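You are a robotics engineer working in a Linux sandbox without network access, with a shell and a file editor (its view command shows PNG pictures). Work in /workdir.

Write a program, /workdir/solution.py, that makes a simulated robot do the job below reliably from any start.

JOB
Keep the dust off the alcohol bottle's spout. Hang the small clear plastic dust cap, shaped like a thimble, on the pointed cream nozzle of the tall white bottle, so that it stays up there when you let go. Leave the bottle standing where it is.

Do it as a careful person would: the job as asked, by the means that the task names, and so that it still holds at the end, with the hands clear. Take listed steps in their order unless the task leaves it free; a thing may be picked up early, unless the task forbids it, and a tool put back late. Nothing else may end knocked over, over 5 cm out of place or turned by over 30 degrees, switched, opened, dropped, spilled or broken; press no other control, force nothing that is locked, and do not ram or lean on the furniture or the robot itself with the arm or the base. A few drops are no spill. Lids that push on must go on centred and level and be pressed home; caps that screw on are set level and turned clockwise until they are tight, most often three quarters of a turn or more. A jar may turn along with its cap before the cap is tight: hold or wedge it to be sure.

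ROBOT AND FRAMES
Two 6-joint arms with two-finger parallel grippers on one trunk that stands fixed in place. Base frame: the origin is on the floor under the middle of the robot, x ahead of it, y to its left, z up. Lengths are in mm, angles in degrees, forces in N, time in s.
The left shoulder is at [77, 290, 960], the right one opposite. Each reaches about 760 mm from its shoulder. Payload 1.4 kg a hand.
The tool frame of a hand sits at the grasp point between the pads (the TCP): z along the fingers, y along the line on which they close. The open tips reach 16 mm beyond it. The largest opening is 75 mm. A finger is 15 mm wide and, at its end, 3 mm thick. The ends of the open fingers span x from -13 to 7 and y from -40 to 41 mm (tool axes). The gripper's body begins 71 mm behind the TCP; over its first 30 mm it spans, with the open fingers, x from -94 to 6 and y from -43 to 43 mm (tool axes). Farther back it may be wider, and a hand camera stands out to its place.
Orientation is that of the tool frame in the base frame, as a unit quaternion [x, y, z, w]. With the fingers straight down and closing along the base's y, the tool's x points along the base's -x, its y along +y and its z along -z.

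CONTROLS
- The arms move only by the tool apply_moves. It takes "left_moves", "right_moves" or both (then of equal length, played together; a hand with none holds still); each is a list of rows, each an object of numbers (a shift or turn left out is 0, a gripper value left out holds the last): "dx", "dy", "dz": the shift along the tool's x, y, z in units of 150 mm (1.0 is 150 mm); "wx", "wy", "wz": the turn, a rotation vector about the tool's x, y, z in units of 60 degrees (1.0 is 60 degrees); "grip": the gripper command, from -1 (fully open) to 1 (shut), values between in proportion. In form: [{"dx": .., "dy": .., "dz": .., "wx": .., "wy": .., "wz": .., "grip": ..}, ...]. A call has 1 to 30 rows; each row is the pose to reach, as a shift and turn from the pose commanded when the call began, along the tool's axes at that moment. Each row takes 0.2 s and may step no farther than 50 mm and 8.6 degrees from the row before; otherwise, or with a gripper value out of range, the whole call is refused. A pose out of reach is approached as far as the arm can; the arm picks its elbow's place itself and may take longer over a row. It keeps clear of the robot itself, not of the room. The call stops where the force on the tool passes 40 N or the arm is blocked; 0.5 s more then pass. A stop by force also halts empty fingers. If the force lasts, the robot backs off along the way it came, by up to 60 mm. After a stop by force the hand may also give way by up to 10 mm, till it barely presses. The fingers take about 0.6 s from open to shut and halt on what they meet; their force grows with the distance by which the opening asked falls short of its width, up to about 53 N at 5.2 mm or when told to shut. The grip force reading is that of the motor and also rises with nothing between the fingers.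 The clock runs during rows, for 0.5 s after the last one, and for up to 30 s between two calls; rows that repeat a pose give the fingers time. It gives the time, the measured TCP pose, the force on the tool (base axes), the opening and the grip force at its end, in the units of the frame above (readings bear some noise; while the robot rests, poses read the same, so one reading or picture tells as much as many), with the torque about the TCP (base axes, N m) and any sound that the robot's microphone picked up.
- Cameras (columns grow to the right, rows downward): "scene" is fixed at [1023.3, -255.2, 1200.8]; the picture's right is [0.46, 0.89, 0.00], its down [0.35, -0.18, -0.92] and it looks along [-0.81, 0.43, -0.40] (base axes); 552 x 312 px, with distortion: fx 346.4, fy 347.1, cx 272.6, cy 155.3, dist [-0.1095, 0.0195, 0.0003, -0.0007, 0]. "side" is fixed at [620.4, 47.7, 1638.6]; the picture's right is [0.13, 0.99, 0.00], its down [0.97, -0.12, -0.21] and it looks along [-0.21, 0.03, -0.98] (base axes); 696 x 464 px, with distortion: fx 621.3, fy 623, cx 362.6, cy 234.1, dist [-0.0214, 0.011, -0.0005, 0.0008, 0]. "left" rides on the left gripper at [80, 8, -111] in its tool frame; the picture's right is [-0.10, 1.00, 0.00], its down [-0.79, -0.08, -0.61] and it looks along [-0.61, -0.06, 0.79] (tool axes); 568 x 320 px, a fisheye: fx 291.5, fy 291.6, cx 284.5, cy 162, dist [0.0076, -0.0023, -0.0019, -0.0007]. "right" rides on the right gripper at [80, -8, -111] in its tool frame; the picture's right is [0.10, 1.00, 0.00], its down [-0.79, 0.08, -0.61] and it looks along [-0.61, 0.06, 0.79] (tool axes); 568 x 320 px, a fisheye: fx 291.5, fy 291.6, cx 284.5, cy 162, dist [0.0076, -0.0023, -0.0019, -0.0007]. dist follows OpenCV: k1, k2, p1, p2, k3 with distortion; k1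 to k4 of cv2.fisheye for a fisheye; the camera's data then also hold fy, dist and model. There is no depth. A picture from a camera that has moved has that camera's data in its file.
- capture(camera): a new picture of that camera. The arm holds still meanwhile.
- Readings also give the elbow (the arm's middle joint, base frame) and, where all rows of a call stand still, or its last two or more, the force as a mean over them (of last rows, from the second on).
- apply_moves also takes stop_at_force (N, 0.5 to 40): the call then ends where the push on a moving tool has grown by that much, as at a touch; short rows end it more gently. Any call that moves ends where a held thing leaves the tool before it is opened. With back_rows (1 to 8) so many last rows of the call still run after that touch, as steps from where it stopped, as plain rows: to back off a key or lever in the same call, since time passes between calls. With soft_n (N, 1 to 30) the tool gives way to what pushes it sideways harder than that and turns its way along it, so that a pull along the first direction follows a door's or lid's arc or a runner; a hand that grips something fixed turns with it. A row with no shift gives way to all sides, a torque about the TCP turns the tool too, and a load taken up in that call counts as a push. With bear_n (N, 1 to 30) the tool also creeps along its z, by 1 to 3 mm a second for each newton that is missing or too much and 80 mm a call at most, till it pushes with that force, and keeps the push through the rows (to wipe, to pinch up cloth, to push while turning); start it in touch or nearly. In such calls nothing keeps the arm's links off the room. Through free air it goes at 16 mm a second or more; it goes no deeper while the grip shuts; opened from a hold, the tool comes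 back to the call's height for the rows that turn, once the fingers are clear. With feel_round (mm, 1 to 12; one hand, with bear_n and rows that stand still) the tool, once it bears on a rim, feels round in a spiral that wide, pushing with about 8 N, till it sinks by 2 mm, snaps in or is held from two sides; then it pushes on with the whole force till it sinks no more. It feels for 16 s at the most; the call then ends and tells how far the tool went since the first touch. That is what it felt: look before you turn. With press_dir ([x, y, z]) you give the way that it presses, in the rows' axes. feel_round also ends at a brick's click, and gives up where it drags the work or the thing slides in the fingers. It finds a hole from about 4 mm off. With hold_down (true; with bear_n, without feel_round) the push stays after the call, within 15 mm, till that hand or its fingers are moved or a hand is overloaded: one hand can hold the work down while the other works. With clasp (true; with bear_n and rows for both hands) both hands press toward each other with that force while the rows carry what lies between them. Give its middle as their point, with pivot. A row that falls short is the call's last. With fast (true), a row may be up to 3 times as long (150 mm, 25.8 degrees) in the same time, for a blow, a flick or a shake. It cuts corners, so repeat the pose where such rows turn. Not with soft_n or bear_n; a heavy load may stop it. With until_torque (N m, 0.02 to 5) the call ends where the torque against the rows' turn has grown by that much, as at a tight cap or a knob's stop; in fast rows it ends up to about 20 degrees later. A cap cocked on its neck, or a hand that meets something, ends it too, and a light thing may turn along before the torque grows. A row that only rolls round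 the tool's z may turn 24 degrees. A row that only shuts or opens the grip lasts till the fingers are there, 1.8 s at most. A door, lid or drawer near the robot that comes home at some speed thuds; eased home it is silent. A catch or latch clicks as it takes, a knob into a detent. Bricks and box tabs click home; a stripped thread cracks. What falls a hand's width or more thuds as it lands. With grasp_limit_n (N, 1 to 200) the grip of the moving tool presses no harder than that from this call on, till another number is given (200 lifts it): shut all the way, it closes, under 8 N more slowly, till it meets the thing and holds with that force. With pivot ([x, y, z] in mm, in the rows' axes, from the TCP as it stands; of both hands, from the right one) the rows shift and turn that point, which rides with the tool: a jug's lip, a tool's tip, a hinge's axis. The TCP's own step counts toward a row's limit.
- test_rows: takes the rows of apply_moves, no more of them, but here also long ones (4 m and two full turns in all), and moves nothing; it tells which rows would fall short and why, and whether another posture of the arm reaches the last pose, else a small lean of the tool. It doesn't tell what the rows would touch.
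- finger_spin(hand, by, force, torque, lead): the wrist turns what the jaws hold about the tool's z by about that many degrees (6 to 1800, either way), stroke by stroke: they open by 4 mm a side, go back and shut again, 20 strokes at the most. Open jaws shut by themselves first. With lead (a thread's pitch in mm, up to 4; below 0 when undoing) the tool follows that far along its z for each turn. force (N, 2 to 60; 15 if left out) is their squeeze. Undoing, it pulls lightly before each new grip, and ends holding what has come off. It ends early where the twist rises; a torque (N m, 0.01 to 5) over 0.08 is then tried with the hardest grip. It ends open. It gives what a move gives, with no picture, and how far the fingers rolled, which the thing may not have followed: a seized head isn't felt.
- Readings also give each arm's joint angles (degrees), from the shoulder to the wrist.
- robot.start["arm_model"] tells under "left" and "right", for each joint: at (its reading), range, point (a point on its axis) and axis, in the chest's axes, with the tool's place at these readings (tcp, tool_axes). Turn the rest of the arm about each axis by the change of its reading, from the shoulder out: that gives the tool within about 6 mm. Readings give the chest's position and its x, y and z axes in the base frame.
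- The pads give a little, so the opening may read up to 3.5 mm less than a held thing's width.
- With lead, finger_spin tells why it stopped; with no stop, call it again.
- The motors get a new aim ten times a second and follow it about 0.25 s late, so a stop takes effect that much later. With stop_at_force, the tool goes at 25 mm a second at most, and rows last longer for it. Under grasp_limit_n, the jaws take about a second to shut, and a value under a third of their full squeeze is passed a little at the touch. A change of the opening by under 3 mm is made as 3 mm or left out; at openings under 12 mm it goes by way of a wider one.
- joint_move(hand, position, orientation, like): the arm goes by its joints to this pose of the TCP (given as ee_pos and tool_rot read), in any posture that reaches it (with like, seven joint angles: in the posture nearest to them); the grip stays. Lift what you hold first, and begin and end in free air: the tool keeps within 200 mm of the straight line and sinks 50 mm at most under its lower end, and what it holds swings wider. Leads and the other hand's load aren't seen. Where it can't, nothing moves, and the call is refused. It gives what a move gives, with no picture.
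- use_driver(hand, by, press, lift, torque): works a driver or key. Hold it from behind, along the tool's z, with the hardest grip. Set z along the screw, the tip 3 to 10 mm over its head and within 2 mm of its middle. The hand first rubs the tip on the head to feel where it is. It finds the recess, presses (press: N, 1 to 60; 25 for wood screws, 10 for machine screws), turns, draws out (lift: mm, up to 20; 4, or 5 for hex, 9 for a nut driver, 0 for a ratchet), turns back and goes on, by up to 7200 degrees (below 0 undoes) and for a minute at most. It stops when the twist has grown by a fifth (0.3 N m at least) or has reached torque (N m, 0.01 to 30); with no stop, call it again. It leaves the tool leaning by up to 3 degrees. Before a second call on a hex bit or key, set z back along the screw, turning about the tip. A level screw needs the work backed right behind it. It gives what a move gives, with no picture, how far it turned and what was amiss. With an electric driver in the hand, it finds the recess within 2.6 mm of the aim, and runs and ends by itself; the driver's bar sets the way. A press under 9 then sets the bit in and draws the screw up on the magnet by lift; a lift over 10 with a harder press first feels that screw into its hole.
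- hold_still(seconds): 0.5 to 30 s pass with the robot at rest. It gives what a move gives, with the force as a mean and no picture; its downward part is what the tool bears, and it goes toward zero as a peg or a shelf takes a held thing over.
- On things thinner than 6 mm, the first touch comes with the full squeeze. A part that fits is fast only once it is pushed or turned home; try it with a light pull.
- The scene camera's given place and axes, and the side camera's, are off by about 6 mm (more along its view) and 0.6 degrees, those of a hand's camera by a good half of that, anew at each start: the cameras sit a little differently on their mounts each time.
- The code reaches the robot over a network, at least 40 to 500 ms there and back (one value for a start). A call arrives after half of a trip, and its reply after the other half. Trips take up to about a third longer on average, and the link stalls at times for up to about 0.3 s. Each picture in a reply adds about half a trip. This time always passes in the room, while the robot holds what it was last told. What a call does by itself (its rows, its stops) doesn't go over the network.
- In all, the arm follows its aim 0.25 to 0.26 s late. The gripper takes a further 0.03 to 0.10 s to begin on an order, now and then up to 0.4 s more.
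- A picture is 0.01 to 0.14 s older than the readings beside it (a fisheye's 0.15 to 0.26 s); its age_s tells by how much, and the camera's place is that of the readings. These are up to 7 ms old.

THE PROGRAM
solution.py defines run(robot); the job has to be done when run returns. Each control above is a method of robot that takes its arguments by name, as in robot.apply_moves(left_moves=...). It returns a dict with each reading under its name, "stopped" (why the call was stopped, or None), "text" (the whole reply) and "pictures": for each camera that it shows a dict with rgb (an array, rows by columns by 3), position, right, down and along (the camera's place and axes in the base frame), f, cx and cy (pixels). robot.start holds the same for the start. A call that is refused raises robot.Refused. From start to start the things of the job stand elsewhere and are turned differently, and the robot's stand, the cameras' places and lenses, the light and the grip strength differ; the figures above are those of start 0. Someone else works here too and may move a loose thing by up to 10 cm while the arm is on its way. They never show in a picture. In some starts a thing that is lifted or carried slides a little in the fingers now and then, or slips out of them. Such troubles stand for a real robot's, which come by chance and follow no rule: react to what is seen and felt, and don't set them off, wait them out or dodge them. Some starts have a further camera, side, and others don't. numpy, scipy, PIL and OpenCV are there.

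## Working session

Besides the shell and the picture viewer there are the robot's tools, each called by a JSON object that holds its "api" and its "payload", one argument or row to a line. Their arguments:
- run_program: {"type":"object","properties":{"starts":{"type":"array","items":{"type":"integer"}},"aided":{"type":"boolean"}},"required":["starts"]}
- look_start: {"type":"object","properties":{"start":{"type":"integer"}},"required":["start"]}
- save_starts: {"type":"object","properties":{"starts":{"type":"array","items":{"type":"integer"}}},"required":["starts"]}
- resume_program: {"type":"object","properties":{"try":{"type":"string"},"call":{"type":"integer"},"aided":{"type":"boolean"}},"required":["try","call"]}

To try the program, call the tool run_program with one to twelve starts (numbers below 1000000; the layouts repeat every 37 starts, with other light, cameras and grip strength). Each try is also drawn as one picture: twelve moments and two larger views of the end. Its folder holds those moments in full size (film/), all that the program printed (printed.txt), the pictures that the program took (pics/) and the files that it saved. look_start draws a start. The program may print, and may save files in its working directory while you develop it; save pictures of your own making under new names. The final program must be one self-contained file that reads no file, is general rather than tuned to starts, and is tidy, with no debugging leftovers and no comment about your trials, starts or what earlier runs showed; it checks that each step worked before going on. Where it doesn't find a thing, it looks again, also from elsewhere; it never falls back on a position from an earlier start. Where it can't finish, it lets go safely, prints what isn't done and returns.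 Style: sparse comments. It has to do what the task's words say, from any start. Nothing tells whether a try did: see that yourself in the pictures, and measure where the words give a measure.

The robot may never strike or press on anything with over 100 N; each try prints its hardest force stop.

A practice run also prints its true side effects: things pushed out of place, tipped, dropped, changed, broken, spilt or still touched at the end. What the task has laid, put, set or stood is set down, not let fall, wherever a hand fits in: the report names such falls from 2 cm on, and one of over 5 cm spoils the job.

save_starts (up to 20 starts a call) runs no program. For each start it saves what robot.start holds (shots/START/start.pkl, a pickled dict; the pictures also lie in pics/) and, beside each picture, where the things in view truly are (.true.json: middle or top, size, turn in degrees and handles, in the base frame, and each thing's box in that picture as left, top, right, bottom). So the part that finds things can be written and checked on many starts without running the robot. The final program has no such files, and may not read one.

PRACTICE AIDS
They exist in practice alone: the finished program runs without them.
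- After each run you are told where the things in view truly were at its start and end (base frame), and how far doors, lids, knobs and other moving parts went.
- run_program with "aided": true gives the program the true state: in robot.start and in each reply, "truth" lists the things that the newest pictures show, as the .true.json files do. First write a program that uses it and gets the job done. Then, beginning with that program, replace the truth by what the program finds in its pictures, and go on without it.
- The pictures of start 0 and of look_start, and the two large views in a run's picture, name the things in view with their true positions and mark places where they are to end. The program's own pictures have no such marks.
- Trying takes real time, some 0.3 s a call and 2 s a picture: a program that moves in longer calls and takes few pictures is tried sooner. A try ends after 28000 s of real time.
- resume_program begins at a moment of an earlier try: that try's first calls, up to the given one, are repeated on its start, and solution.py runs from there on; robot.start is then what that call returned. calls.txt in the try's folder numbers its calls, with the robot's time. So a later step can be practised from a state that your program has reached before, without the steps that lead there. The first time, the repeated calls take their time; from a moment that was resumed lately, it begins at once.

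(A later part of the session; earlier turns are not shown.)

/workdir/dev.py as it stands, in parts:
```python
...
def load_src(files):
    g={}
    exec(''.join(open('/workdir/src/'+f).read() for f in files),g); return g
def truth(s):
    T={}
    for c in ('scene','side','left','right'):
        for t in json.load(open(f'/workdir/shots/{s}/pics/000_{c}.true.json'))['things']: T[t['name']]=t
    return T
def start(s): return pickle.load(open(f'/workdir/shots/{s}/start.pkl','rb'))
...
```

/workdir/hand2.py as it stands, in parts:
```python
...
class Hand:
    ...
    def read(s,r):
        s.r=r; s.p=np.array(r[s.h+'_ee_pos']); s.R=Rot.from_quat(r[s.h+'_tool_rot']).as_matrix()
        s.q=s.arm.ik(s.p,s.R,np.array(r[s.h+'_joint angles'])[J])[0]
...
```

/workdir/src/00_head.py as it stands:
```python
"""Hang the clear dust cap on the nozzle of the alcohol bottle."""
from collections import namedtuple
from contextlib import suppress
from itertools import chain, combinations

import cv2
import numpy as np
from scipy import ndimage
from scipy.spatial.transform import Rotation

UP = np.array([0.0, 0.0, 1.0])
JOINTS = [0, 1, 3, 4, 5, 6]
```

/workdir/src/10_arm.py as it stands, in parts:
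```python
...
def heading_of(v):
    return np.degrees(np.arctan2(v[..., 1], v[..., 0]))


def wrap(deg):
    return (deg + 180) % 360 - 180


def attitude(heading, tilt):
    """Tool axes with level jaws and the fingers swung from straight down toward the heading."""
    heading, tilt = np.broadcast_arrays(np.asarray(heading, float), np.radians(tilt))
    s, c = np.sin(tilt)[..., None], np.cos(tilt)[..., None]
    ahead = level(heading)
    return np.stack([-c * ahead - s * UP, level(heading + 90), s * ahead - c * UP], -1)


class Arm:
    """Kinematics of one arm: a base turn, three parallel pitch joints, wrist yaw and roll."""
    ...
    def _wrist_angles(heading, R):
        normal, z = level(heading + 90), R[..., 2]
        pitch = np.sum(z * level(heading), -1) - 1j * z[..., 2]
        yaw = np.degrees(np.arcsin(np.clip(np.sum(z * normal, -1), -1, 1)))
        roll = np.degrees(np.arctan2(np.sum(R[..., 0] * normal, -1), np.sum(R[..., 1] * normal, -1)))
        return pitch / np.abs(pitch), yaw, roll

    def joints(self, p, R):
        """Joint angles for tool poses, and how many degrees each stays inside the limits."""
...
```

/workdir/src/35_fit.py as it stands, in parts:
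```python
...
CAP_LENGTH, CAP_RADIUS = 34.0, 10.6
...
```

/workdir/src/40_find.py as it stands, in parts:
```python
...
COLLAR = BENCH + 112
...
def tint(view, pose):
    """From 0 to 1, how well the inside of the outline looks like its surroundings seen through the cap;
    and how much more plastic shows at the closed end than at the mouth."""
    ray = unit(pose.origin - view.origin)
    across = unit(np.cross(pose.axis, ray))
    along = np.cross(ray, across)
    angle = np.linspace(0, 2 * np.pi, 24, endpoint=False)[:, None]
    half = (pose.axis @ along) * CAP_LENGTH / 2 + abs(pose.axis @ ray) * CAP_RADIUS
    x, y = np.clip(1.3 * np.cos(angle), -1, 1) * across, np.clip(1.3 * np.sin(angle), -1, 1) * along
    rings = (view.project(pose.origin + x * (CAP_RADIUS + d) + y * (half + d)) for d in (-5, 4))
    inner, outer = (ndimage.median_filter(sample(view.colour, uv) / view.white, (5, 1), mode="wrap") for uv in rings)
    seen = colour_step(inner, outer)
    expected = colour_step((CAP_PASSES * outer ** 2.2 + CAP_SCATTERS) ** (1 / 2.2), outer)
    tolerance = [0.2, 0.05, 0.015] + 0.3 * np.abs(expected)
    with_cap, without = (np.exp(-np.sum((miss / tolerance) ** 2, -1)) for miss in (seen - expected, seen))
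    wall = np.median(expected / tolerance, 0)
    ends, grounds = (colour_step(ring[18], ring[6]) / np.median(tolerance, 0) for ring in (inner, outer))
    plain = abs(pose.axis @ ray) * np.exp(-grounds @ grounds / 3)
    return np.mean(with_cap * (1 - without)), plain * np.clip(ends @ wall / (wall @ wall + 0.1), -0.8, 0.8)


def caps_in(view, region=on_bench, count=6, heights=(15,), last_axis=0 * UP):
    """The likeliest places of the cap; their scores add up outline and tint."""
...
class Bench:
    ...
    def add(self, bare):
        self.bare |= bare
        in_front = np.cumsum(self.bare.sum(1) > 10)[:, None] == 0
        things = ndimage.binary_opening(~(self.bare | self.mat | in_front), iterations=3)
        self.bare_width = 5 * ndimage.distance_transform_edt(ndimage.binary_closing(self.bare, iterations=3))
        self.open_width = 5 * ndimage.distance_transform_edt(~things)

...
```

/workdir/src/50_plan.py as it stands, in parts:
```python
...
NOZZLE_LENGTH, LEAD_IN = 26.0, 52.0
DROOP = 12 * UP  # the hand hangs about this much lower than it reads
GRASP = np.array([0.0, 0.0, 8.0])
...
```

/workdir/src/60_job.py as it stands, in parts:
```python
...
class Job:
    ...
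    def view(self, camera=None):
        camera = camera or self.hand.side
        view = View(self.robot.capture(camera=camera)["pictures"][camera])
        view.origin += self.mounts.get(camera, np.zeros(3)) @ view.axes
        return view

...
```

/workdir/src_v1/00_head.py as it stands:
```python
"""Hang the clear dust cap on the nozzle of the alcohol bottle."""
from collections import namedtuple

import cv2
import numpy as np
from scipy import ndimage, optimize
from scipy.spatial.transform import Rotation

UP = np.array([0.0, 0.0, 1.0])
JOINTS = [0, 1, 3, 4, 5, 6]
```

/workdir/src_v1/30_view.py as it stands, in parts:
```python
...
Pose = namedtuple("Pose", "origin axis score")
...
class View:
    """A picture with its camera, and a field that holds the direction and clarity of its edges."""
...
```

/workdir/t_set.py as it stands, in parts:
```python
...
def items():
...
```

```bash
cd /workdir && cat src/90_dev.py && ls runs/027_start345679 && grep -n "" runs/027_start345679/calls.txt | sed -n 75,100p | cut -c1-400; cat sh2.py; cat summ.py
```

```text
# ---- development wrapper
import pickle, traceback, time
np.set_printoptions(precision=1, suppress=True, linewidth=200)
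LOG = []; OUT = None; STACK = []; TRUTH = {}; CLOCK = [0]
def say(*a): print('%5.0f' % CLOCK[0], '  ' * len(STACK), *a, file=OUT, flush=True)
def fmt(x):
    if isinstance(x, Pose): return f'Pose({x.origin} {x.axis.round(2).tolist()} {x.score:.2f})'
    if isinstance(x, Plan): return f'Plan({x.merit:.2f} {x.hand.side} {x.p} h{wrap(heading_of(x.R[:,1])-90):.0f} t{np.degrees(np.arctan2(-x.R[2,0],-x.R[2,2])):.0f})' if x.R is not None else 'noplan'
    if isinstance(x, (list, tuple)): return ' '.join(fmt(y) for y in x[:3])
    if isinstance(x, View): return 'view'
    return str(x)
def spy(owner, name, quiet=False):
    f = owner[name] if isinstance(owner, dict) else getattr(owner, name)
    def g(*a, **k):
        if not quiet: say(name, fmt([x for x in a if isinstance(x, (Plan,))])); 
        STACK.append(name)
        try: r = f(*a, **k)
        except Trouble as e:
            if not getattr(e, 'told', 0): say('TROUBLE', e); e.told = 1
            raise
        finally: STACK.pop()
        if r is not None:
            say(name, '=', fmt(r))
            if LOG and name in ('track', 'see_held', 'see_nozzle', 'caps_in', 'face_nozzle', 'is_hung'):
                LOG[-1]['fits'].append((name, [tuple(x) for x in (r if isinstance(r, list) else [r] if isinstance(r, Pose) else [x for x in r if isinstance(x, Pose)] if isinstance(r, tuple) else [])]))
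        return r
    owner.__setitem__(name, g) if isinstance(owner, dict) else setattr(owner, name, g)
for n in ('find_cap', 'inspect', 'pick', 'set_down', 'hang', 'is_hung', 'recover'): spy(Job, n)
_sh = Job.see_held
def see_held(s, v):
    _sh(s, v); h = s.hand; return Pose(h.p + h.R @ s.held.origin, h.R @ s.held.axis, s.held.score)
Job.see_held = see_held
_ct = cone_tint
def cone_tint(v, n):
    r = _ct(v, n); say('see_nozzle =', fmt(n), 'tint %.3f flank %.3f' % (r, flank_tint(v, n))); LOG[-1]['fits'].append(('see_nozzle', [tuple(n)])); return r
for n in ('track', 'see_held', 'face_nozzle'): spy(Job, n, True)
for n in ('caps_in', 'bottle_in', 'cap_near', 'mount_error'): spy(globals(), n, True)
_cg = Job.check_grip
def check_grip(s):
    if STACK and STACK[-1] == 'pick': say('grip', s.hand.width, fmt(s.held))
    _cg(s)
Job.check_grip = check_grip
_lg = Job.let_go
def let_go(s, away):
    say('let_go at', s.hand.p, 'aim', s.hand.aim[0] - s.hand.sag); _lg(s, away)
Job.let_go = let_go
class Tap:
    def __init__(s, r): s.r = r; s.last = r.start
    def __getattr__(s, k): return getattr(s.r, k)
    def apply_moves(s, **k):
        r = s.r.apply_moves(**k); s.last = r; CLOCK[0] = r.get('time_s', 0)
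        odd = [l for l in r['text'].split('\n') if any(w in l for w in ('short', 'sound', 'thud', 'left the', 'stopped', 'heard', 'click'))]
        if odd: say('!!', ' | '.join(odd)[:300])
        return r
    def capture(s, camera):
        r = s.r.capture(camera=camera); T = {t['name']: t for t in r.get('truth') or []}
        c, b = T.get('clear dust cap'), T.get('alcohol bottle cap')
        pose = {k: v for k, v in s.last.items() if k.startswith(camera + '_')}
        say(f'[{len(LOG)} {camera}]', pose.get(camera + '_ee_pos', ''), pose.get(camera + '_width', ''), *(['T cap', c and (c['centre'], c['tilt'], c['yaw']), 'bot', b and b['centre']] if T else []))
        LOG.append(dict(cam=camera, pic=r['pictures'][camera], cap=c, bot=b, stack=list(STACK), pose=pose, fits=[], mount=None))
        return r
run_plain = run
HOOK = [None]
def run(robot):
    global OUT
    OUT = open('trace.txt', 'w')
    try: (HOOK[0] or run_plain)(Tap(robot))
    except Exception: traceback.print_exc(file=OUT); print('CRASH', traceback.format_exc()[-100:])
    pickle.dump(LOG, open('log.pkl', 'wb'))
calls.txt
film
film.png
log.pkl
pics
printed.txt
solution.py
trace.txt
75:75 160.0 s capture
76:76 165.1 s apply_moves
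77:77 168.3 s apply_moves
78:78 171.6 s apply_moves
79:79 171.8 s capture
80:80 172.4 s capture
81:81 174.4 s apply_moves
82:82 174.6 s capture
83:83 175.3 s capture
84:84 180.6 s apply_moves
85:85 183.8 s apply_moves
86:86 187.1 s apply_moves
87:87 187.4 s capture
88:88 188.0 s capture
89:89 190.0 s apply_moves
90:90 190.2 s capture
91:91 191.1 s capture
92:92 196.1 s apply_moves
93:93 199.4 s apply_moves
94:94 202.7 s apply_moves
95:95 202.8 s capture
96:96 207.0 s apply_moves
97:97 210.2 s apply_moves
98:98 213.5 s apply_moves
99:99 213.6 s capture
100:100 216.4 s apply_moves
# usage: sh2.py [full] run:idx,idx run:idx ...
from dev import *
globals().update(load_src(['00_head.py','10_arm.py','30_view.py','35_fit.py','40_find.py']))
from mont import grid
args=sys.argv[1:]; full=args[0]=='full'; args=args[full:]
ims=[]
for a in args:
    r,ix=a.split(':'); L=pickle.load(open(f'runs/{r}/log.pkl','rb'))
    for i in map(int,ix.split(',')):
        e=L[i]; v=View(e['pic']); uv=[]
        for name,fs in e['fits']:
            for f in fs[:1]: uv.append((NOZZLE if 'nozzle' in name else CAP).outline(v,f[0],f[1])[0])
        if full or not uv:
            im=cv2.resize(e['pic']['rgb'][:,:,::-1],(640,360)); k=np.array([640,360])/v.size
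            for u in uv:
                for p in (u*k)[::3]: cv2.circle(im,(int(p[0]),int(p[1])),0,(0,0,255),-1)
            if v.fisheye and e['pic']['down'][2]>0: im=im[::-1,::-1].copy()
            if not full: im=cv2.resize(im,(320,320))
        else: im=overlay(e['pic'],uv,320,1.5)
        cv2.putText(im,f'{r[9:]}:{i}',(4,16),0,0.55,(0,0,255),2); ims.append(im)
cv2.imwrite('view/a.png',grid(ims,min(len(ims),3 if full else 6)))
import sys,glob,re
for d in sorted(glob.glob(f'runs/{sys.argv[1]}_*'),key=lambda s:int(s.split('start')[1])):
    try: L=open(d+'/trace.txt').read().split('\n')
    except Exception: print(d,'no trace'); continue
    steps=''.join({'find_cap':'F','inspect':'i','pick':'P','set_down':'S','hang':'H','is_hung':'V','recover':'!'}.get(l.split()[1],'') for l in L if len(l.split())>1 and '=' not in l)
    tr=[l.strip()[:150] for l in L if 'TROUBLE' in l or '!!' in l or 'Error' in l]
    print(d[5:],steps,L[-2][:5],*tr,sep=' | ')
```

```bash
cd /workdir && export OMP_NUM_THREADS=1 && cat dev.py | head -60; python sh2.py full 027_start345679:25,26,27,30,42,43; grep -n "" runs/027_start345679/calls.txt | sed -n 55,70p; cat runs/027_start345679/printed.txt
```

```text
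import pickle,json,glob,sys,time,os
def load_src(files):
    g={}
    exec(''.join(open('/workdir/src/'+f).read() for f in files),g); return g
def truth(s):
    T={}
    for c in ('scene','side','left','right'):
        for t in json.load(open(f'/workdir/shots/{s}/pics/000_{c}.true.json'))['things']: T[t['name']]=t
    return T
def start(s): return pickle.load(open(f'/workdir/shots/{s}/start.pkl','rb'))
def overlay(pic,uvs,out=240,pad=1.5,half=None):
    import cv2,numpy as np
    a=np.vstack(uvs); c=(a.min(0)+a.max(0))/2; h=half or max((a.max(0)-a.min(0)).max()/2*pad,12); k=out/(2*h)
    M=np.array([[k,0,out/2-k*c[0]],[0,k,out/2-k*c[1]]])
    im=cv2.warpAffine(np.ascontiguousarray(pic['rgb'][:,:,::-1]),M,(out,out),flags=cv2.INTER_CUBIC)
    for uv,col in zip(uvs,[(0,0,255),(0,160,0),(255,0,0)]):
        for p in uv@M[:,:2].T+M[:,2]: cv2.circle(im,(int(p[0]*16),int(p[1]*16)),14,col,-1,cv2.LINE_AA,4)
    if pic['model']=='fisheye' and pic['down'][2]>0: im=im[::-1,::-1].copy()
    return im
55:55 122.4 s capture
56:56 123.1 s capture
57:57 128.3 s apply_moves
58:58 131.8 s apply_moves
59:59 135.0 s apply_moves
60:60 135.2 s capture
61:61 136.9 s apply_moves
62:62 139.4 s apply_moves
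63:63 141.2 s apply_moves
64:64 141.5 s capture
65:65 143.7 s apply_moves
66:66 143.9 s capture
67:67 144.7 s capture
68:68 149.7 s apply_moves
69:69 153.0 s apply_moves
70:70 156.3 s apply_moves
Setback: the right hand stopped: stopped in row 10 (right hand): the force on the tool passed its limit at 40 N (the readings are from after the stop); the commanded pose is now the measured one.
Setback: lost sight of the nozzle.
Setback: lost sight of the nozzle.
Setback: lost sight of the nozzle.
The cap hangs on the nozzle.
```

View /workdir/view/a.png

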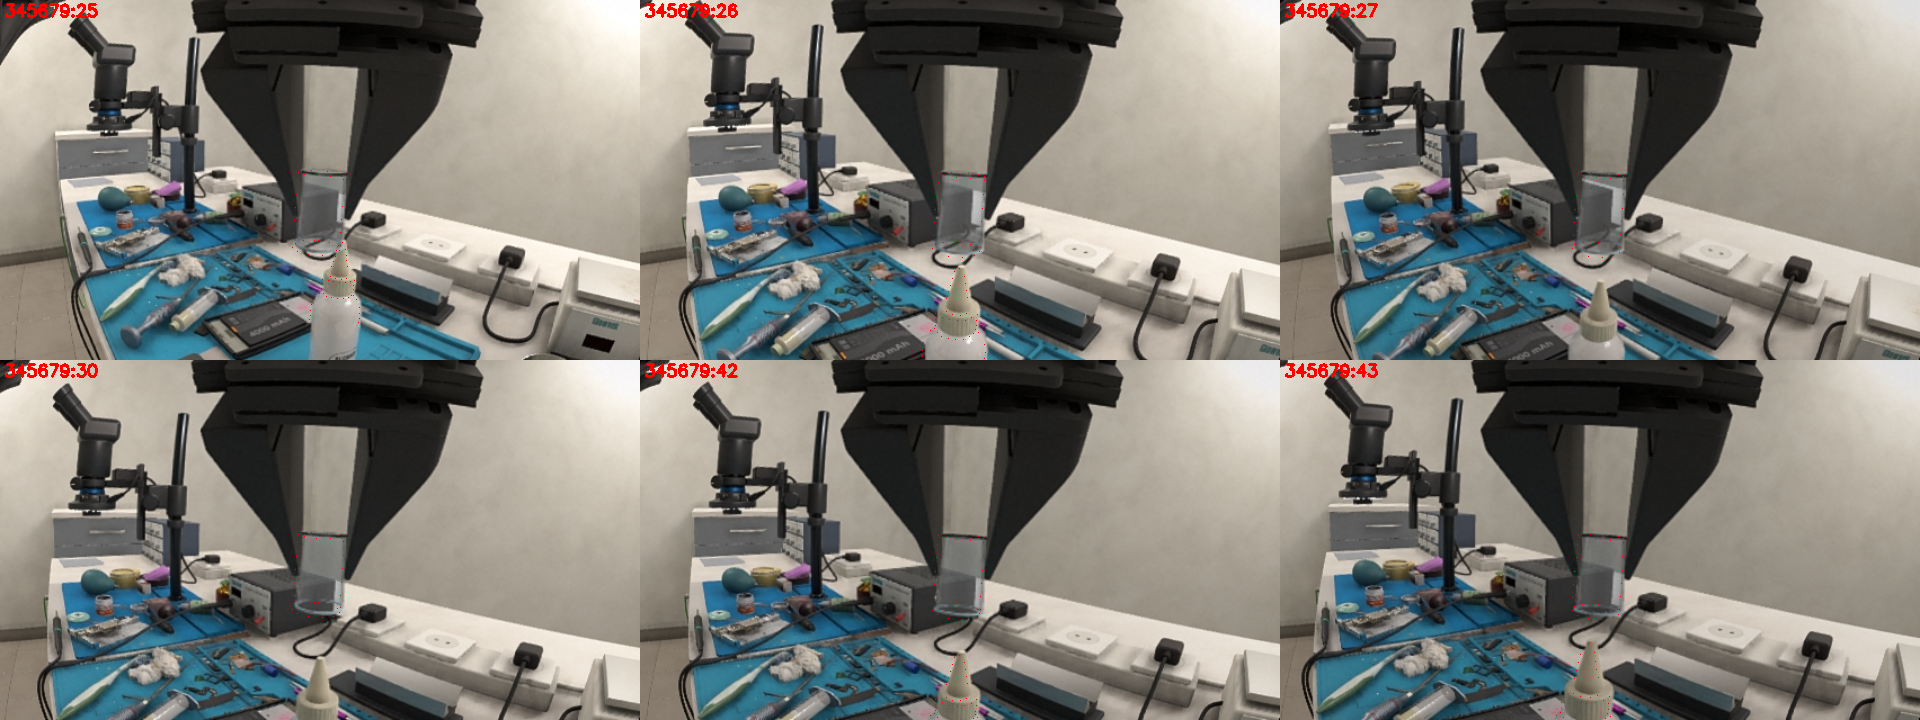

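```bash
cd /workdir && export OMP_NUM_THREADS=1 && cat > t_reach.py <<'EOF'
from dev import *
globals().update(load_src(['00_head.py','10_arm.py','20_hand.py','30_view.py','35_fit.py','40_find.py','50_plan.py']))
np.set_printoptions(precision=1,suppress=True,linewidth=200)
S=start(0)
arm=Arm(S,'right')
print(arm.limits, np.abs(arm.links), arm.wrist, arm.shoulder, arm.base)
for r,ix in (('027_start345679',(25,26,27,29,30,42,43,44,45)),('027_start123457',(23,24,25,27,28,29,30,31))):
    L=pickle.load(open(f'runs/{r}/log.pkl','rb'))
    for i in ix:
        e=L[i]['pose']; p=np.array(e['right_ee_pos']); R=Rotation.from_quat(e['right_tool_rot']).as_matrix()
        q,room=arm.joints(p,R)
        print(r,i,p,'h%.0f t%.0f'%(wrap(heading_of(R[:,1])-90),np.degrees(np.arctan2(-R[2,0],-R[2,2]))),q,room.round(1),np.array(e['right_joint angles'])[JOINTS],e['right_force'])
EOF
python t_reach.py
```

```text
[[-148.  173.]
 [ -88.  118.]
 [   2.  175.]
 [ -88.   88.]
 [   2.  178.]
 [-118.  118.]] [264.  252.2  74. ] [ -44.     0.1 -166.3] (20.017209051389575-960.1j) [  59.7 -300.1    0. ]
027_start345679 25 [479.6  85.  963.4] h40 t49 [43.  34.  75.  22.5 92.2  2. ] 49.2 [43.  34.  75.2 22.4 92.1  2. ] [-2.7, -3.8, -0.7]
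027_start345679 26 [536.  114.3 959.4] h40 t48 [41.2 54.2 40.7 37.5 90.9  0.7] 14.9 [41.2 54.1 40.8 37.4 90.9  0.7] [2.2, 3.1, 0.6]
027_start345679 27 [517.6  97.9 943. ] h40 t41 [41.2 53.9 41.2 44.1 90.8  0.8] 15.4 [41.2 53.8 41.4 43.9 90.7  0.8] [8.6, 7.0, 1.7]
027_start345679 29 [486.3 102.9 957. ] h41 t51 [44.  36.3 74.8 17.6 92.6  1.5] 49.0 [44.  36.2 74.7 17.6 92.6  1.5] [5.5, 4.7, 0.6]
027_start345679 30 [534.1 113.6 974.6] h41 t53 [41.2 46.9 53.6 26.8 90.1 -0.1] 27.8 [41.2 46.8 53.7 26.6 90.2 -0.1] [2.3, 1.9, 1.8]
027_start345679 42 [533.6 112.7 971.9] h41 t52 [41.1 46.9 54.  26.7 90.  -0. ] 28.2 [41.1 46.8 54.2 26.5 90.   0. ] [-7.4, -5.7, -4.3]
027_start345679 43 [554.2 125.  957.2] h41 t52 [40.7 56.6 39.3 32.3 89.9 -0.3] 13.5 [40.7 56.4 39.7 32.  89.9 -0.3] [-10.2, -9.5, -3.9]
027_start345679 44 [555.4 127.5 936.7] h41 t52 [40.8 56.8 43.6 27.8 89.8 -0.3] 17.8 [40.8 56.8 43.6 27.8 89.9 -0.2] [5.3, 3.5, 0.7]
027_start345679 45 [557.3 129.8 916.8] h41 t52 [40.8 57.2 47.6 22.9 89.8 -0.2] 21.8 [40.8 57.2 47.6 23.  89.9 -0.2] [4.2, 3.1, 0.3]
027_start123457 23 [465.8 102.1 961.4] h42 t49 [45.3 34.5 74.7 22.3 92.3  1.8] 49.0 [45.2 34.5 74.7 22.4 92.3  1.8] [-4.4, -5.2, -1.8]
027_start123457 24 [535.4 117.3 959.2] h42 t48 [41.1 54.6 40.  37.6 89.2 -0.6] 14.2 [41.1 54.5 40.1 37.6 89.2 -0.7] [-8.2, -6.7, -4.1]
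027_start123457 25 [547.1 124.6 937.7] h42 t46 [40.9 70.  13.8 50.6 89.1 -0.8] -12.0 [40.9 70.1 13.4 50.8 89.2 -0.7] [0.8, 0.6, -3.0]
027_start123457 27 [491.2 109.9 950.3] h41 t51 [44.  38.8 71.9 18.2 92.1  1.7] 46.2 [44.  38.7 72.  18.1 92.1  1.7] [6.1, 5.4, 1.0]
027_start123457 28 [534.9 114.3 960.2] h41 t52 [41.2 48.3 53.8 26.3 90.2 -0. ] 28.0 [41.1 48.1 53.9 26.2 90.1 -0.1] [5.1, 3.8, 0.5]
027_start123457 29 [554.4 127.9 951.8] h41 t52 [40.8 56.9 40.1 31.  89.8 -0.2] 14.3 [40.8 56.8 40.3 30.9 89.8 -0.2] [-4.3, -2.6, -0.8]
027_start123457 30 [553.5 127.2 920.3] h41 t51 [40.9 57.4 45.6 26.3 89.9 -0.2] 19.8 [40.9 57.3 45.6 26.3 89.8 -0.2] [6.9, 6.8, 0.7]
027_start123457 31 [554.2 127.8 915. ] h41 t51 [40.9 57.3 47.  24.6 89.9 -0.1] 21.2 [40.9 57.2 47.3 24.4 89.8 -0.2] [4.5, 3.9, 1.4]
```

```bash
cd /workdir && export OMP_NUM_THREADS=1 && cat t_plan.py; cat > t_reach2.py <<'EOF'
from dev import *
globals().update(load_src(['00_head.py','10_arm.py','20_hand.py','30_view.py','35_fit.py','40_find.py','50_plan.py']))
np.set_printoptions(precision=0,suppress=True,linewidth=200)
def slack(arm,p,R):
    w=p+R@arm.wrist-arm.base; heading=heading_of(w); pitch,_,_=arm._wrist_angles(heading,R)
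    l1,l2,l3=np.abs(arm.links); span=np.hypot(w[...,0],w[...,1])-1j*w[...,2]-l3*pitch-arm.shoulder
    return l1+l2-np.abs(span)
for s in range(37):
    S=start(s); T=truth(s); b=np.array(T['alcohol bottle cap']['centre'],float); b[2]=COLLAR
    out=[]
    for side in ('right','left'):
        arm=Arm(S,side); tl=np.array([40,45,49,53,57,61,65.])
        R=attitude(heading_of(b-arm.base),tl); p=b+(NOZZLE_LENGTH+CAP_LENGTH/2+10)*UP-R@GRASP+DROOP
        out.append(slack(arm,p,R))
    print(s,b,T['clear dust cap']['centre'],*out)
EOF
python t_reach2.py
```

```text
from dev import *
globals().update(load_src(['00_head.py','10_arm.py','20_hand.py','30_view.py','35_fit.py','40_find.py','50_plan.py']))
from mont import grid
np.set_printoptions(precision=0,suppress=True,linewidth=200)
class Rb: pass
ht=lambda R:(round(heading_of(R[:,1])-90+360*(heading_of(R[:,1])<-90)),round(np.degrees(np.arctan2(-R[2,0],-R[2,2]))))
mode=sys.argv[1]; rng=np.random.default_rng(0); ims=[]; cnt={}
for s in range(0,37):
    rb=Rb(); rb.start=start(s); T=truth(s); hands=[Hand(rb,x) for x in('right','left')]
    B=Bench(); B.bottle=np.r_[T['alcohol bottle cap']['centre'][:2],862.]; cap0=Pose(np.array(T['clear dust cap']['centre'],float),level(0.),1)
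    for c in sys.argv[2:]: B.survey(View(rb.start['pictures'][c]))
    B.add(np.linalg.norm(FLOOR_PLAN-cap0.origin,axis=-1)<42)
    if s<8: ims.append(cv2.resize(np.uint8(np.dstack([B.mat*200,B.bare*200,(B.open_width==0)*255]))[::-1,::-1],None,fx=3,fy=3,interpolation=0))
    for k in range(1 if mode=='start' else 3):
        cap=cap0
        while mode!='start':
            cap=Pose(cap0.origin+level(rng.uniform(0,360))*rng.uniform(30,100 if mode=='moved' else 250),level(rng.uniform(0,360)),1)
            if B.open_around(cap.origin)>20 and B.bottle_gap(cap.origin)>20 and cap.origin[0]>cap0.origin[0]-120: break
        o=f'{s} cap {cap.origin[:2]} {heading_of(cap.axis):.0f} bot {B.bottle[:2]}'; seq=''
        for it in range(6):
            pk=max((plan_pick(h,hands,cap,B) for h in hands),key=lambda p:p.merit)
            c,a=(cap.origin-pk.p)@pk.R,cap.axis@pk.R
            step,put=plan_put(pk.hand,hands,c,a,B)
            o+=f' | {pk.hand.side[0]} {pk.merit:.2f} {ht(pk.R)}'
            if put.merit<0 or pk.merit<0: o+=' FAIL'; seq+='X'; break
            o+=f' >{step} {put.merit:.2f} {ht(put.R)}'; seq+='L S H'[step]
            if step==HANG: break
            cap=resting(Pose(put.p+put.R@c,put.R@a,1)); o+=f' {cap.origin[:2]}'
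        cnt[seq]=cnt.get(seq,0)+1
        if seq not in('SH','LSH') and cnt[seq]<9: print(o[:150])
print(cnt); cv2.imwrite('view/a.png',grid(ims,4))
0 [538. 156. 862.] [587.0, -20.0, 761.0] [-31. -10.   7.  23.  39.  54.  68.] [117. 139. 156. 173. 190. 206. 221.]
1 [579.  52. 862.] [587.0, -70.0, 761.0] [  1.  22.  39.  55.  71.  86. 100.] [ 49.  70.  87. 104. 120. 136. 150.]
2 [488.  41. 862.] [537.0, -70.0, 761.0] [ 74.  96. 113. 130. 146. 162. 177.] [116. 138. 156. 173. 189. 205. 221.]
3 [516.  37. 862.] [587.0, -120.0, 761.0] [ 56.  78.  95. 112. 128. 143. 158.] [ 93. 115. 132. 149. 165. 181. 196.]
4 [523.  31. 862.] [587.0, -70.0, 761.0] [ 54.  76.  93. 110. 126. 141. 156.] [ 85. 107. 124. 141. 157. 173. 188.]
5 [526.  53. 862.] [587.0, -70.0, 761.0] [ 40.  62.  79.  95. 111. 127. 141.] [ 92. 114. 131. 148. 165. 180. 195.]
6 [622. 123. 862.] [587.0, -70.0, 761.0] [-72. -50. -34. -18.  -2.  12.  26.] [ 36.  57.  74.  91. 107. 122. 136.]
7 [598.  38. 862.] [587.0, -120.0, 761.0] [-7. 14. 31. 48. 63. 78. 92.] [ 27.  49.  66.  83.  98. 114. 128.]
8 [536. 107. 862.] [587.0, -70.0, 761.0] [  1.  23.  40.  56.  72.  87. 101.] [104. 126. 144. 161. 177. 193. 208.]
9 [563.  81. 862.] [587.0, -70.0, 761.0] [-3. 18. 35. 52. 67. 82. 96.] [ 73.  95. 112. 129. 145. 161. 175.]
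10 [623.  30. 862.] [537.0, -120.0, 761.0] [-23.  -2.  15.  31.  47.  62.  76.] [  3.  25.  41.  58.  74.  89. 103.]
11 [478.  74. 862.] [537.0, -70.0, 761.0] [ 62.  83. 100. 117. 133. 149. 163.] [139. 160. 178. 195. 212. 228. 244.]
12 [619. 141. 862.] [587.0, -20.0, 761.0] [-80. -58. -42. -26. -10.   4.  18.] [ 43.  65.  82.  99. 115. 130. 144.]
13 [583.  87. 862.] [587.0, -70.0, 761.0] [-21.   0.  17.  33.  49.  64.  78.] [ 58.  80.  97. 114. 130. 145. 160.]
14 [568. 162. 862.] [587.0, -20.0, 761.0] [-56. -34. -18.  -1.  14.  29.  43.] [ 93. 115. 132. 149. 165. 181. 196.]
15 [570.   0. 862.] [537.0, -120.0, 761.0] [ 33.  55.  72.  89. 105. 120. 134.] [ 34.  55.  72.  89. 105. 120. 134.]
16 [476. 135. 862.] [537.0, -20.0, 761.0] [ 24.  46.  62.  79.  95. 110. 124.] [162. 184. 202. 219. 236. 253. 269.]
17 [516.  77. 862.] [587.0, -70.0, 761.0] [ 34.  55.  72.  89. 105. 120. 135.] [110. 132. 149. 166. 183. 199. 214.]
18 [542. 109. 862.] [537.0, -70.0, 761.0] [-4. 17. 34. 50. 66. 81. 95.] [100. 122. 139. 156. 173. 188. 203.]
19 [656.  68. 862.] [587.0, -120.0, 761.0] [-68. -47. -31. -14.   1.  16.  29.] [-11.  10.  27.  44.  59.  74.  88.]
20 [553.  40. 862.] [587.0, -70.0, 761.0] [ 26.  48.  65.  82.  98. 113. 127.] [ 65.  87. 104. 120. 137. 152. 167.]
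21 [601. 130. 862.] [637.0, -20.0, 761.0] [-60. -38. -22.  -5.  10.  25.  38.] [ 56.  78.  95. 112. 128. 143. 158.]
22 [621.  97. 862.] [587.0, -20.0, 761.0] [-56. -35. -18.  -2.  14.  28.  42.] [ 29.  51.  68.  84. 100. 115. 130.]
23 [650.  55. 862.] [587.0, -120.0, 761.0] [-57. -36. -19.  -3.  12.  27.  41.] [-10.  11.  28.  44.  60.  75.  89.]
24 [618. 106. 862.] [587.0, -70.0, 761.0] [-58. -37. -20.  -4.  11.  26.  40.] [ 34.  56.  73.  89. 105. 121. 135.]
25 [561. 116. 862.] [537.0, -70.0, 761.0] [-22.  -1.  16.  32.  48.  63.  77.] [ 86. 108. 125. 142. 159. 174. 189.]
26 [521. 115. 862.] [537.0, -70.0, 761.0] [  7.  28.  45.  62.  77.  93. 107.] [120. 141. 159. 176. 193. 209. 224.]
27 [619. 167. 862.] [587.0, -20.0, 761.0] [-95. -74. -57. -41. -26. -12.   2.] [ 49.  71.  88. 105. 121. 136. 151.]
28 [615.  99. 862.] [587.0, -20.0, 761.0] [-52. -31. -14.   2.  17.  32.  46.] [ 35.  56.  73.  90. 106. 121. 136.]
29 [568.  54. 862.] [537.0, -70.0, 761.0] [  8.  29.  46.  63.  79.  94. 108.] [ 59.  80.  97. 114. 130. 146. 160.]
30 [604. 128. 862.] [537.0, -70.0, 761.0] [-61. -39. -23.  -7.   9.  23.  37.] [ 53.  75.  92. 108. 125. 140. 155.]
31 [583.  97. 862.] [537.0, -70.0, 761.0] [-27.  -6.  11.  27.  43.  58.  72.] [ 61.  83. 100. 117. 133. 149. 163.]
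32 [579.  92. 862.] [587.0, -20.0, 761.0] [-21.   0.  17.  33.  49.  64.  78.] [ 63.  85. 102. 119. 135. 151. 165.]
33 [650. 124. 862.] [587.0, -70.0, 761.0] [-93. -72. -56. -40. -24. -10.   4.] [ 11.  33.  50.  66.  82.  97. 111.]
34 [565. 168. 862.] [537.0, -20.0, 761.0] [-57. -36. -19.  -3.  12.  27.  41.] [ 97. 119. 136. 153. 169. 185. 200.]
35 [551. 107. 862.] [587.0, -70.0, 761.0] [-9. 12. 29. 45. 61. 76. 90.] [ 92. 114. 131. 148. 164. 180. 195.]
36 [673.  52. 862.] [637.0, -70.0, 761.0] [-75. -53. -37. -21.  -5.   9.  23.] [-31. -10.   7.  23.  39.  54.  68.]
```

```bash
cd /workdir && export OMP_NUM_THREADS=1 && python sh2.py full 027_start600011:8,11,13,31,41,42
```

```text
(no output)
```

View /workdir/view/a.png

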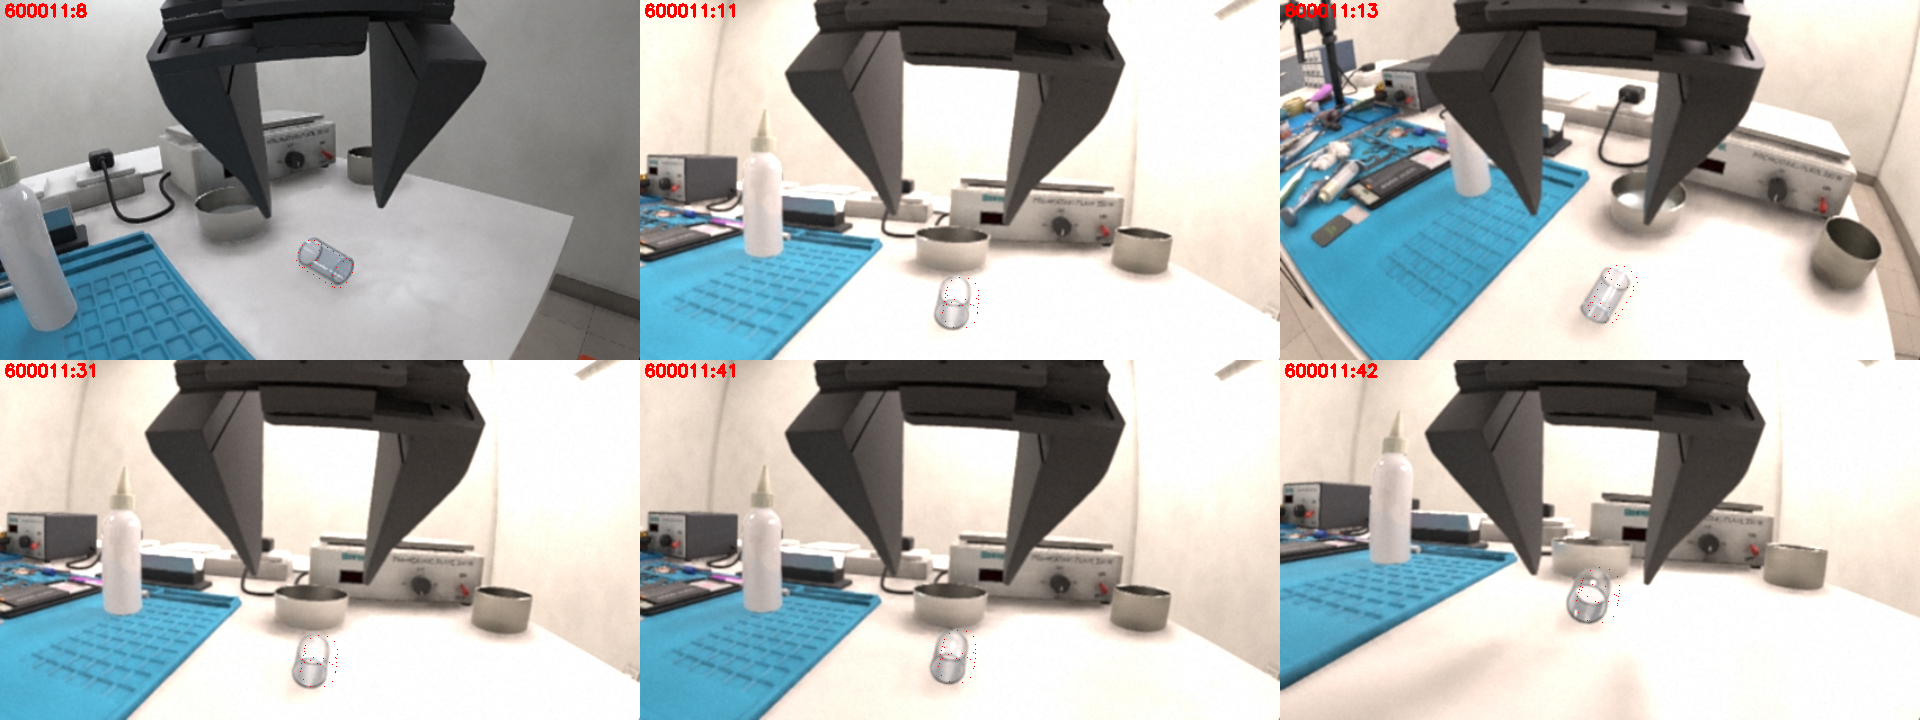

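```bash
cd /workdir && export OMP_NUM_THREADS=1 && cat t_lab.py t_near2.py; ls runs | wc -l; ls runs/*/log.pkl | wc -l; du -sh runs
```

```text
from dev import *
globals().update(load_src(['00_head.py','10_arm.py','30_view.py','35_fit.py','40_find.py']))
np.set_printoptions(precision=2,suppress=True,linewidth=200)
D=pickle.load(open('capset.pkl','rb'))
def true_axis(t):
    if t['tilt']<30: return UP
    if t['tilt']>150: return -UP
    return level(t['yaw']+90.0)
for d in D:
    v=d['v']=View(d['pic']); t=d['cap']; d['on']=bool(t and t['centre'][2]<770); d['P']=[]
    d['mat']=d['on'] and t['centre'][2] in(764,770)
    for k,g,ways in d['C']:
        ways=sorted([Pose(*w) for w in ways],key=score_of,reverse=True); p=ways[0]; pos=False
        if t:
            c=np.array(t['centre']); off=np.linalg.norm(np.cross(unit(p.origin-v.origin),c-v.origin))
            pos=None if off<45 else False
            if off<32 and d['on'] and abs(p.axis@true_axis(t))>0.9: pos=True
        d['P'].append(dict(k=k,g=Pose(*g),p=p,other=ways[1],pos=pos))
    good=[c for c in d['P'] if c['pos']]
    d['best']=max(good,key=lambda c:c['p'].score) if good else None
    for c in good:
        if c is not d['best']: c['pos']=None
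def kind(d): return ('hand' if d['cam'] in('left','right') else d['cam'])+'/'+('pick' if d['st']=='pick' and d['cam'] in('left','right') else 'look')+'/'+('mat' if d['mat'] else 'stand' if d['on'] and d['cap']['tilt']>150 else 'lie' if d['on'] else 'none')
if __name__=='__main__':
    import collections
    G=collections.defaultdict(list)
    for d in D: G[kind(d)].append(d)
    for k,ds in sorted(G.items()):
        b=[d for d in ds if d['best']]
        print(k,len(ds),'found',len(b))
        if b:
            print('   outline',np.sort([d['best']['p'].score for d in b])[[0,len(b)//4,len(b)//2,-1]],'tint',np.sort([tint(d['v'],d['best']['p']) for d in b])[[0,len(b)//4,len(b)//2,-1]],'rank',sorted(d['best']['k'] for d in b)[-4:])
            print('   way margin',np.sort([(d['best']['p'].score-d['best']['other'].score)*np.sign(d['best']['p'].axis@true_axis(d['cap'])) for d in b]).round(3)[:12].tolist())
        print('   neg',np.sort([max([c['p'].score for c in d['P'] if c['pos'] is False]+[0]) for d in ds])[::-1][:8])
from t_lab import *
from multiprocessing import Pool
def work(k):
    d=D[k]; v=d['v']
    place=np.array(d['cap']['centre']) if d['on'] else v.on_level(v.centre+[0,-40],760.)
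    t=time.time(); c=cap_near(v,place,160 if d['st']!='pick' else 110); t=time.time()-t
    if c is None: return 'none' if not d['on'] else f"MISS {d['f']} {d['i']}",t
    if not d['on']: return f"FALSE {d['f']} {d['i']} {c.score:.2f} {tint(v,c)[0]:.2f}",t
    ok=np.linalg.norm(c.origin-place)<35 and c.axis@true_axis(d['cap'])>0.95
    return 'ok' if ok else f"BAD {d['f']} {d['i']} {c.origin-place} {c.axis}",t
if __name__=='__main__':
    import collections
    L=pickle.load(open('runs/016_start403/log.pkl','rb'))
    for i in (16,22,28,31): print(i,cap_near(View(L[i]['pic']),np.array([545,-75,760.]),110))
    with Pool(2) as p: R=p.map(work,[k for k,d in enumerate(D) if d['cam'] in('left','right')])
    for k,n in collections.Counter(r[0] for r in R).items(): print(n,k)
    print(np.mean([r[1] for r in R]))
107
102
4.7G	runs
```

```bash
cd /workdir && export OMP_NUM_THREADS=1 && cat > t_expo.py <<'EOF'
from dev import *
globals().update(load_src(['00_head.py','10_arm.py','30_view.py','35_fit.py','40_find.py']))
np.set_printoptions(precision=2,suppress=True,linewidth=200)
rows=[]; seen=set()
for f in sorted(glob.glob('runs/*/log.pkl'))[::-1]:
    s=f.split('start')[1].split('/')[0]
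    if s in seen: continue
    seen.add(s); L=pickle.load(open(f,'rb')); per={}
    for i,e in enumerate(L):
        if 'fits' not in e: continue
        fs=[x for n,x in e['fits'] if n=='caps_in' and x]
        if not fs: continue
        p=Pose(*fs[0][0])
        if e['cam'] in per and per[e['cam']][-1]: continue
        v=View(e['pic']); m=e['pic']['rgb'].min(-1)
        per[e['cam']]=(round(float(v.white.mean()*128)),round(float((m>=248).mean()),2),round(float(p.score),2),round(float(tint(v,p)[0]),2),i,True)
    for c,x in per.items(): rows.append((x[0],c,f[5:-8],*x[1:5]))
for r in sorted(rows,reverse=True)[:30]: print(*r)
print('...'); 
for r in sorted(rows)[:8]: print(*r)
print(len(rows),len(seen))
EOF
python t_expo.py
```

```text
Traceback (most recent call last):
  File "/workdir/t_expo.py", line 10, in <module>
    if 'fits' not in e: continue
       ^^^^^^^^^^^^^^^
ValueError: The truth value of an array with more than one element is ambiguous. Use a.any() or a.all()
```

```bash
cd /workdir && export OMP_NUM_THREADS=1 && sed -i "s/if 'fits' not in e: continue/if not isinstance(e,dict) or 'fits' not in e: continue/" t_expo.py && python t_expo.py
```

```text
255 right 027_start600011 0.34 0.96 0.03 11
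252 side 020_start432 0.06 1.39 0.58 1
252 side 015_start304 0.08 1.23 0.73 1
250 side 019_start420 0.07 1.55 0.71 1
246 side 019_start421 0.04 1.7 0.79 1
245 scene 013_start205 0.05 1.11 0.01 2
244 side 022_start404 0.05 1.63 0.71 4
244 right 020_start432 0.04 1.56 0.68 3
242 left 020_start431 0.03 1.78 0.69 17
242 left 013_start209 0.04 0.72 0.44 11
238 side 020_start430 0.0 1.72 0.8 1
238 side 015_start302 0.04 1.22 0.74 1
236 right 015_start303 0.01 1.11 0.66 3
234 scene 015_start300 0.01 1.16 0.69 3
234 scene 012_start109 0.02 1.23 0.0 2
234 left 013_start208 0.0 1.41 0.65 11
233 side 025_start170453 0.01 1.69 0.78 3
232 right 023_start810450 0.02 1.57 0.61 5
232 left 012_start111 0.02 1.43 0.7 11
231 left 025_start170453 0.0 1.36 0.2 23
230 side 022_start733442 0.01 1.68 0.76 3
230 side 022_start414 0.0 1.49 0.71 3
230 left 012_start104 0.0 1.41 0.72 15
229 scene 025_start170453 0.03 1.21 0.54 4
229 scene 016_start402 0.0 1.53 0.67 2
228 side 021_start904443 0.03 1.83 0.82 1
228 scene 012_start107 0.0 1.07 0.01 2
228 right 027_start401111 0.02 1.44 0.7 4
226 side 021_start250444 0.02 1.63 0.78 1
226 left 020_start430 0.01 1.68 0.63 16
...
140 scene 015_start302 0.0 1.11 0.63 2
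160 scene 016_start400 0.0 1.47 0.64 2
164 right 017_start403 0.0 1.49 0.6 3
165 scene 027_start287651 0.0 1.59 0.7 3
165 side 021_start612441 0.0 1.68 0.75 1
166 scene 025_start660454 0.0 1.54 0.63 4
168 right 027_start287651 0.0 1.54 0.64 4
169 scene 012_start103 0.0 1.23 0.0 2
223 82
```

```bash
cd /workdir && export OMP_NUM_THREADS=1 && cat > t_neg.py <<'EOF'
from t_lab import *
R=[]
for d in D:
    if d['cam'] not in('left','right'): continue
    for c in d['P']:
        if c['pos'] is False: R.append((round(float(c['p'].score),2),round(float(tint(d['v'],c['p'])[0]),2),d['f'],d['i'],d['st'],c['p'].origin.round(0)))
for r in sorted(R,key=lambda r:-r[0])[:20]: print(*r)
print(np.percentile([d['best']['p'].score for d in D if d['best'] and d['cam'] in('left','right')],[0,5,25,50,75]))
L=pickle.load(open('runs/027_start600011/log.pkl','rb'))
for i,e in enumerate(L):
    if e['cam']=='right':
        v=View(e['pic'])
        for n,fs in e['fits']:
            if n=='caps_in':
                print(i,[(round(float(f.score-tint(v,f)[0]),2),round(float(tint(v,f)[0]),2)) for f in caps_in(v,lambda p:np.linalg.norm(p-[587,-120,761],axis=-1)<160,4,(16,6,26))])
EOF
python t_neg.py
```

```text
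1.09 0.0 runs/012_start111/log.pkl 27 inspect [747. -97. 766.]
1.08 0.0 runs/012_start109/log.pkl 41 inspect [805. 214. 778.]
1.04 0.0 runs/012_start100/log.pkl 44 inspect [797. -33. 776.]
1.04 0.0 runs/012_start107/log.pkl 17 pick [752. 101. 765.]
1.03 0.0 runs/012_start108/log.pkl 11 pick [689. 157. 773.]
0.99 0.18 runs/012_start100/log.pkl 37 inspect [691. 233. 797.]
0.98 0.13 runs/012_start109/log.pkl 35 inspect [766. 224. 773.]
0.97 0.62 runs/011_start10/log.pkl 16 inspect [ 506. -135.  771.]
0.97 0.02 runs/015_start300/log.pkl 15  [423. 195. 778.]
0.96 0.0 runs/012_start104/log.pkl 35 inspect [508. 195. 749.]
0.96 0.0 runs/012_start104/log.pkl 41 inspect [503. 198. 755.]
0.96 0.0 runs/012_start111/log.pkl 32 inspect [761. -93. 769.]
0.95 0.0 runs/012_start101/log.pkl 11 pick [706. 142. 771.]
0.95 0.0 runs/012_start104/log.pkl 41 inspect [847. 186. 742.]
0.95 0.0 runs/012_start107/log.pkl 11 pick [713.  93. 774.]
0.95 0.11 runs/012_start111/log.pkl 33 inspect [770. 286. 753.]
0.95 0.02 runs/015_start300/log.pkl 15  [417. 209. 775.]
0.95 0.03 runs/015_start300/log.pkl 15  [381. 227. 771.]
0.94 0.0 runs/012_start101/log.pkl 43 inspect [831.   2. 759.]
0.94 0.0 runs/012_start107/log.pkl 44 inspect [551. 193. 753.]
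[0.57 0.63 0.86 0.92 0.97]
11 [(0.95, 0.03), (0.81, 0.0), (0.69, 0.04), (0.63, 0.01)]
13 [(0.9, 0.2), (0.62, 0.0), (0.59, 0.02), (0.59, 0.01)]
14 [(0.77, 0.15), (0.69, 0.0), (0.65, 0.0), (0.64, 0.0)]
16 [(0.58, 0.01), (0.58, 0.01), (0.53, 0.01), (0.5, 0.0)]
18 [(0.91, 0.37), (0.62, 0.01), (0.58, 0.02)]
21 [(0.94, 0.05), (0.74, 0.0), (0.74, 0.0), (0.64, 0.0)]
26 [(0.94, 0.04), (0.83, 0.01), (0.75, 0.0), (0.68, 0.01)]
31 [(0.96, 0.04), (0.85, 0.0), (0.74, 0.0), (0.71, 0.01)]
36 [(0.93, 0.07), (0.85, 0.0), (0.74, 0.0), (0.64, 0.01)]
41 [(0.94, 0.17), (0.84, 0.0), (0.74, 0.01), (0.63, 0.01)]
```

```bash
cd /workdir && export OMP_NUM_THREADS=1 && cp -r src src_v2 && python - <<'EOF'
import re
def sub(f,a,b):
    s=open(f).read(); assert s.count(a)==1,(f,a,s.count(a)); open(f,'w').write(s.replace(a,b))
sub('src/40_find.py','''    wall = np.median(expected / tolerance, 0)
''','''    burnt_out = (outer * view.white).max(-1) > 1.95
    wall = np.median(expected / tolerance, 0)
''')
sub('src/40_find.py','''    return np.mean(with_cap * (1 - without)), plain * np.clip(ends @ wall / (wall @ wall + 0.1), -0.8, 0.8)
''','''    return (np.mean(np.maximum(with_cap * (1 - without), 0.45 * without * burnt_out)),
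            plain * np.clip(ends @ wall / (wall @ wall + 0.1), -0.8, 0.8))
''')
EOF
python t_neg.py | tail -10; python t_near2.py
```

```text
11 [(0.95, 0.11), (0.81, 0.0), (0.69, 0.06), (0.26, 0.4)]
13 [(0.9, 0.2), (0.29, 0.37), (0.25, 0.35), (0.31, 0.28)]
14 [(0.77, 0.17), (0.23, 0.36), (0.21, 0.37), (0.26, 0.29)]
16 [(0.53, 0.34), (0.36, 0.4), (0.3, 0.37), (0.25, 0.38)]
18 [(0.91, 0.37), (0.24, 0.32)]
21 [(0.94, 0.06), (0.28, 0.37), (0.27, 0.37), (0.25, 0.34)]
26 [(0.94, 0.14), (0.38, 0.37), (0.26, 0.41)]
31 [(0.96, 0.08), (0.85, 0.0), (0.27, 0.36), (0.26, 0.34)]
36 [(0.93, 0.09), (0.29, 0.33), (0.27, 0.34), (0.23, 0.34)]
41 [(0.94, 0.17), (0.84, 0.0), (0.39, 0.31), (0.3, 0.28)]
16 Pose(origin=array([544.99, -82.43, 778.27]), axis=array([0.26, 0.96, 0.1 ]), score=np.float64(1.3112274523651464))
22 Pose(origin=array([545.95, -84.39, 777.69]), axis=array([0.27, 0.96, 0.1 ]), score=np.float64(1.2946441224751963))
28 Pose(origin=array([546.  , -84.78, 777.94]), axis=array([0.26, 0.96, 0.11]), score=np.float64(1.2846824051937267))
31 Pose(origin=array([538.41, -77.61, 780.92]), axis=array([0.23, 0.97, 0.11]), score=np.float64(1.6489204122965404))
76 ok
1 FALSE runs/011_start10/log.pkl 16 1.59 0.62
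48 none
1 BAD runs/012_start110/log.pkl 11 [-1.76 -3.92 15.78] [0.21 0.98 0.02]
1 BAD runs/012_start110/log.pkl 13 [ 3.99 -2.87  2.36] [0.18 0.98 0.08]
1 MISS runs/015_start300/log.pkl 16
1 BAD runs/015_start303/log.pkl 14 [ 21.37  16.35 -31.11] [ 0.32 -0.91 -0.27]
1 BAD runs/015_start303/log.pkl 19 [ 4.67 -0.54  3.95] [ 0.17 -0.98 -0.11]
1 BAD runs/015_start304/log.pkl 15 [ 37.57 -22.22 -19.64] [0.29 0.95 0.08]
1 BAD runs/015_start304/log.pkl 20 [ 3.26 -2.44 -5.89] [-0.39 -0.92 -0.07]
2.3757187886671587
```

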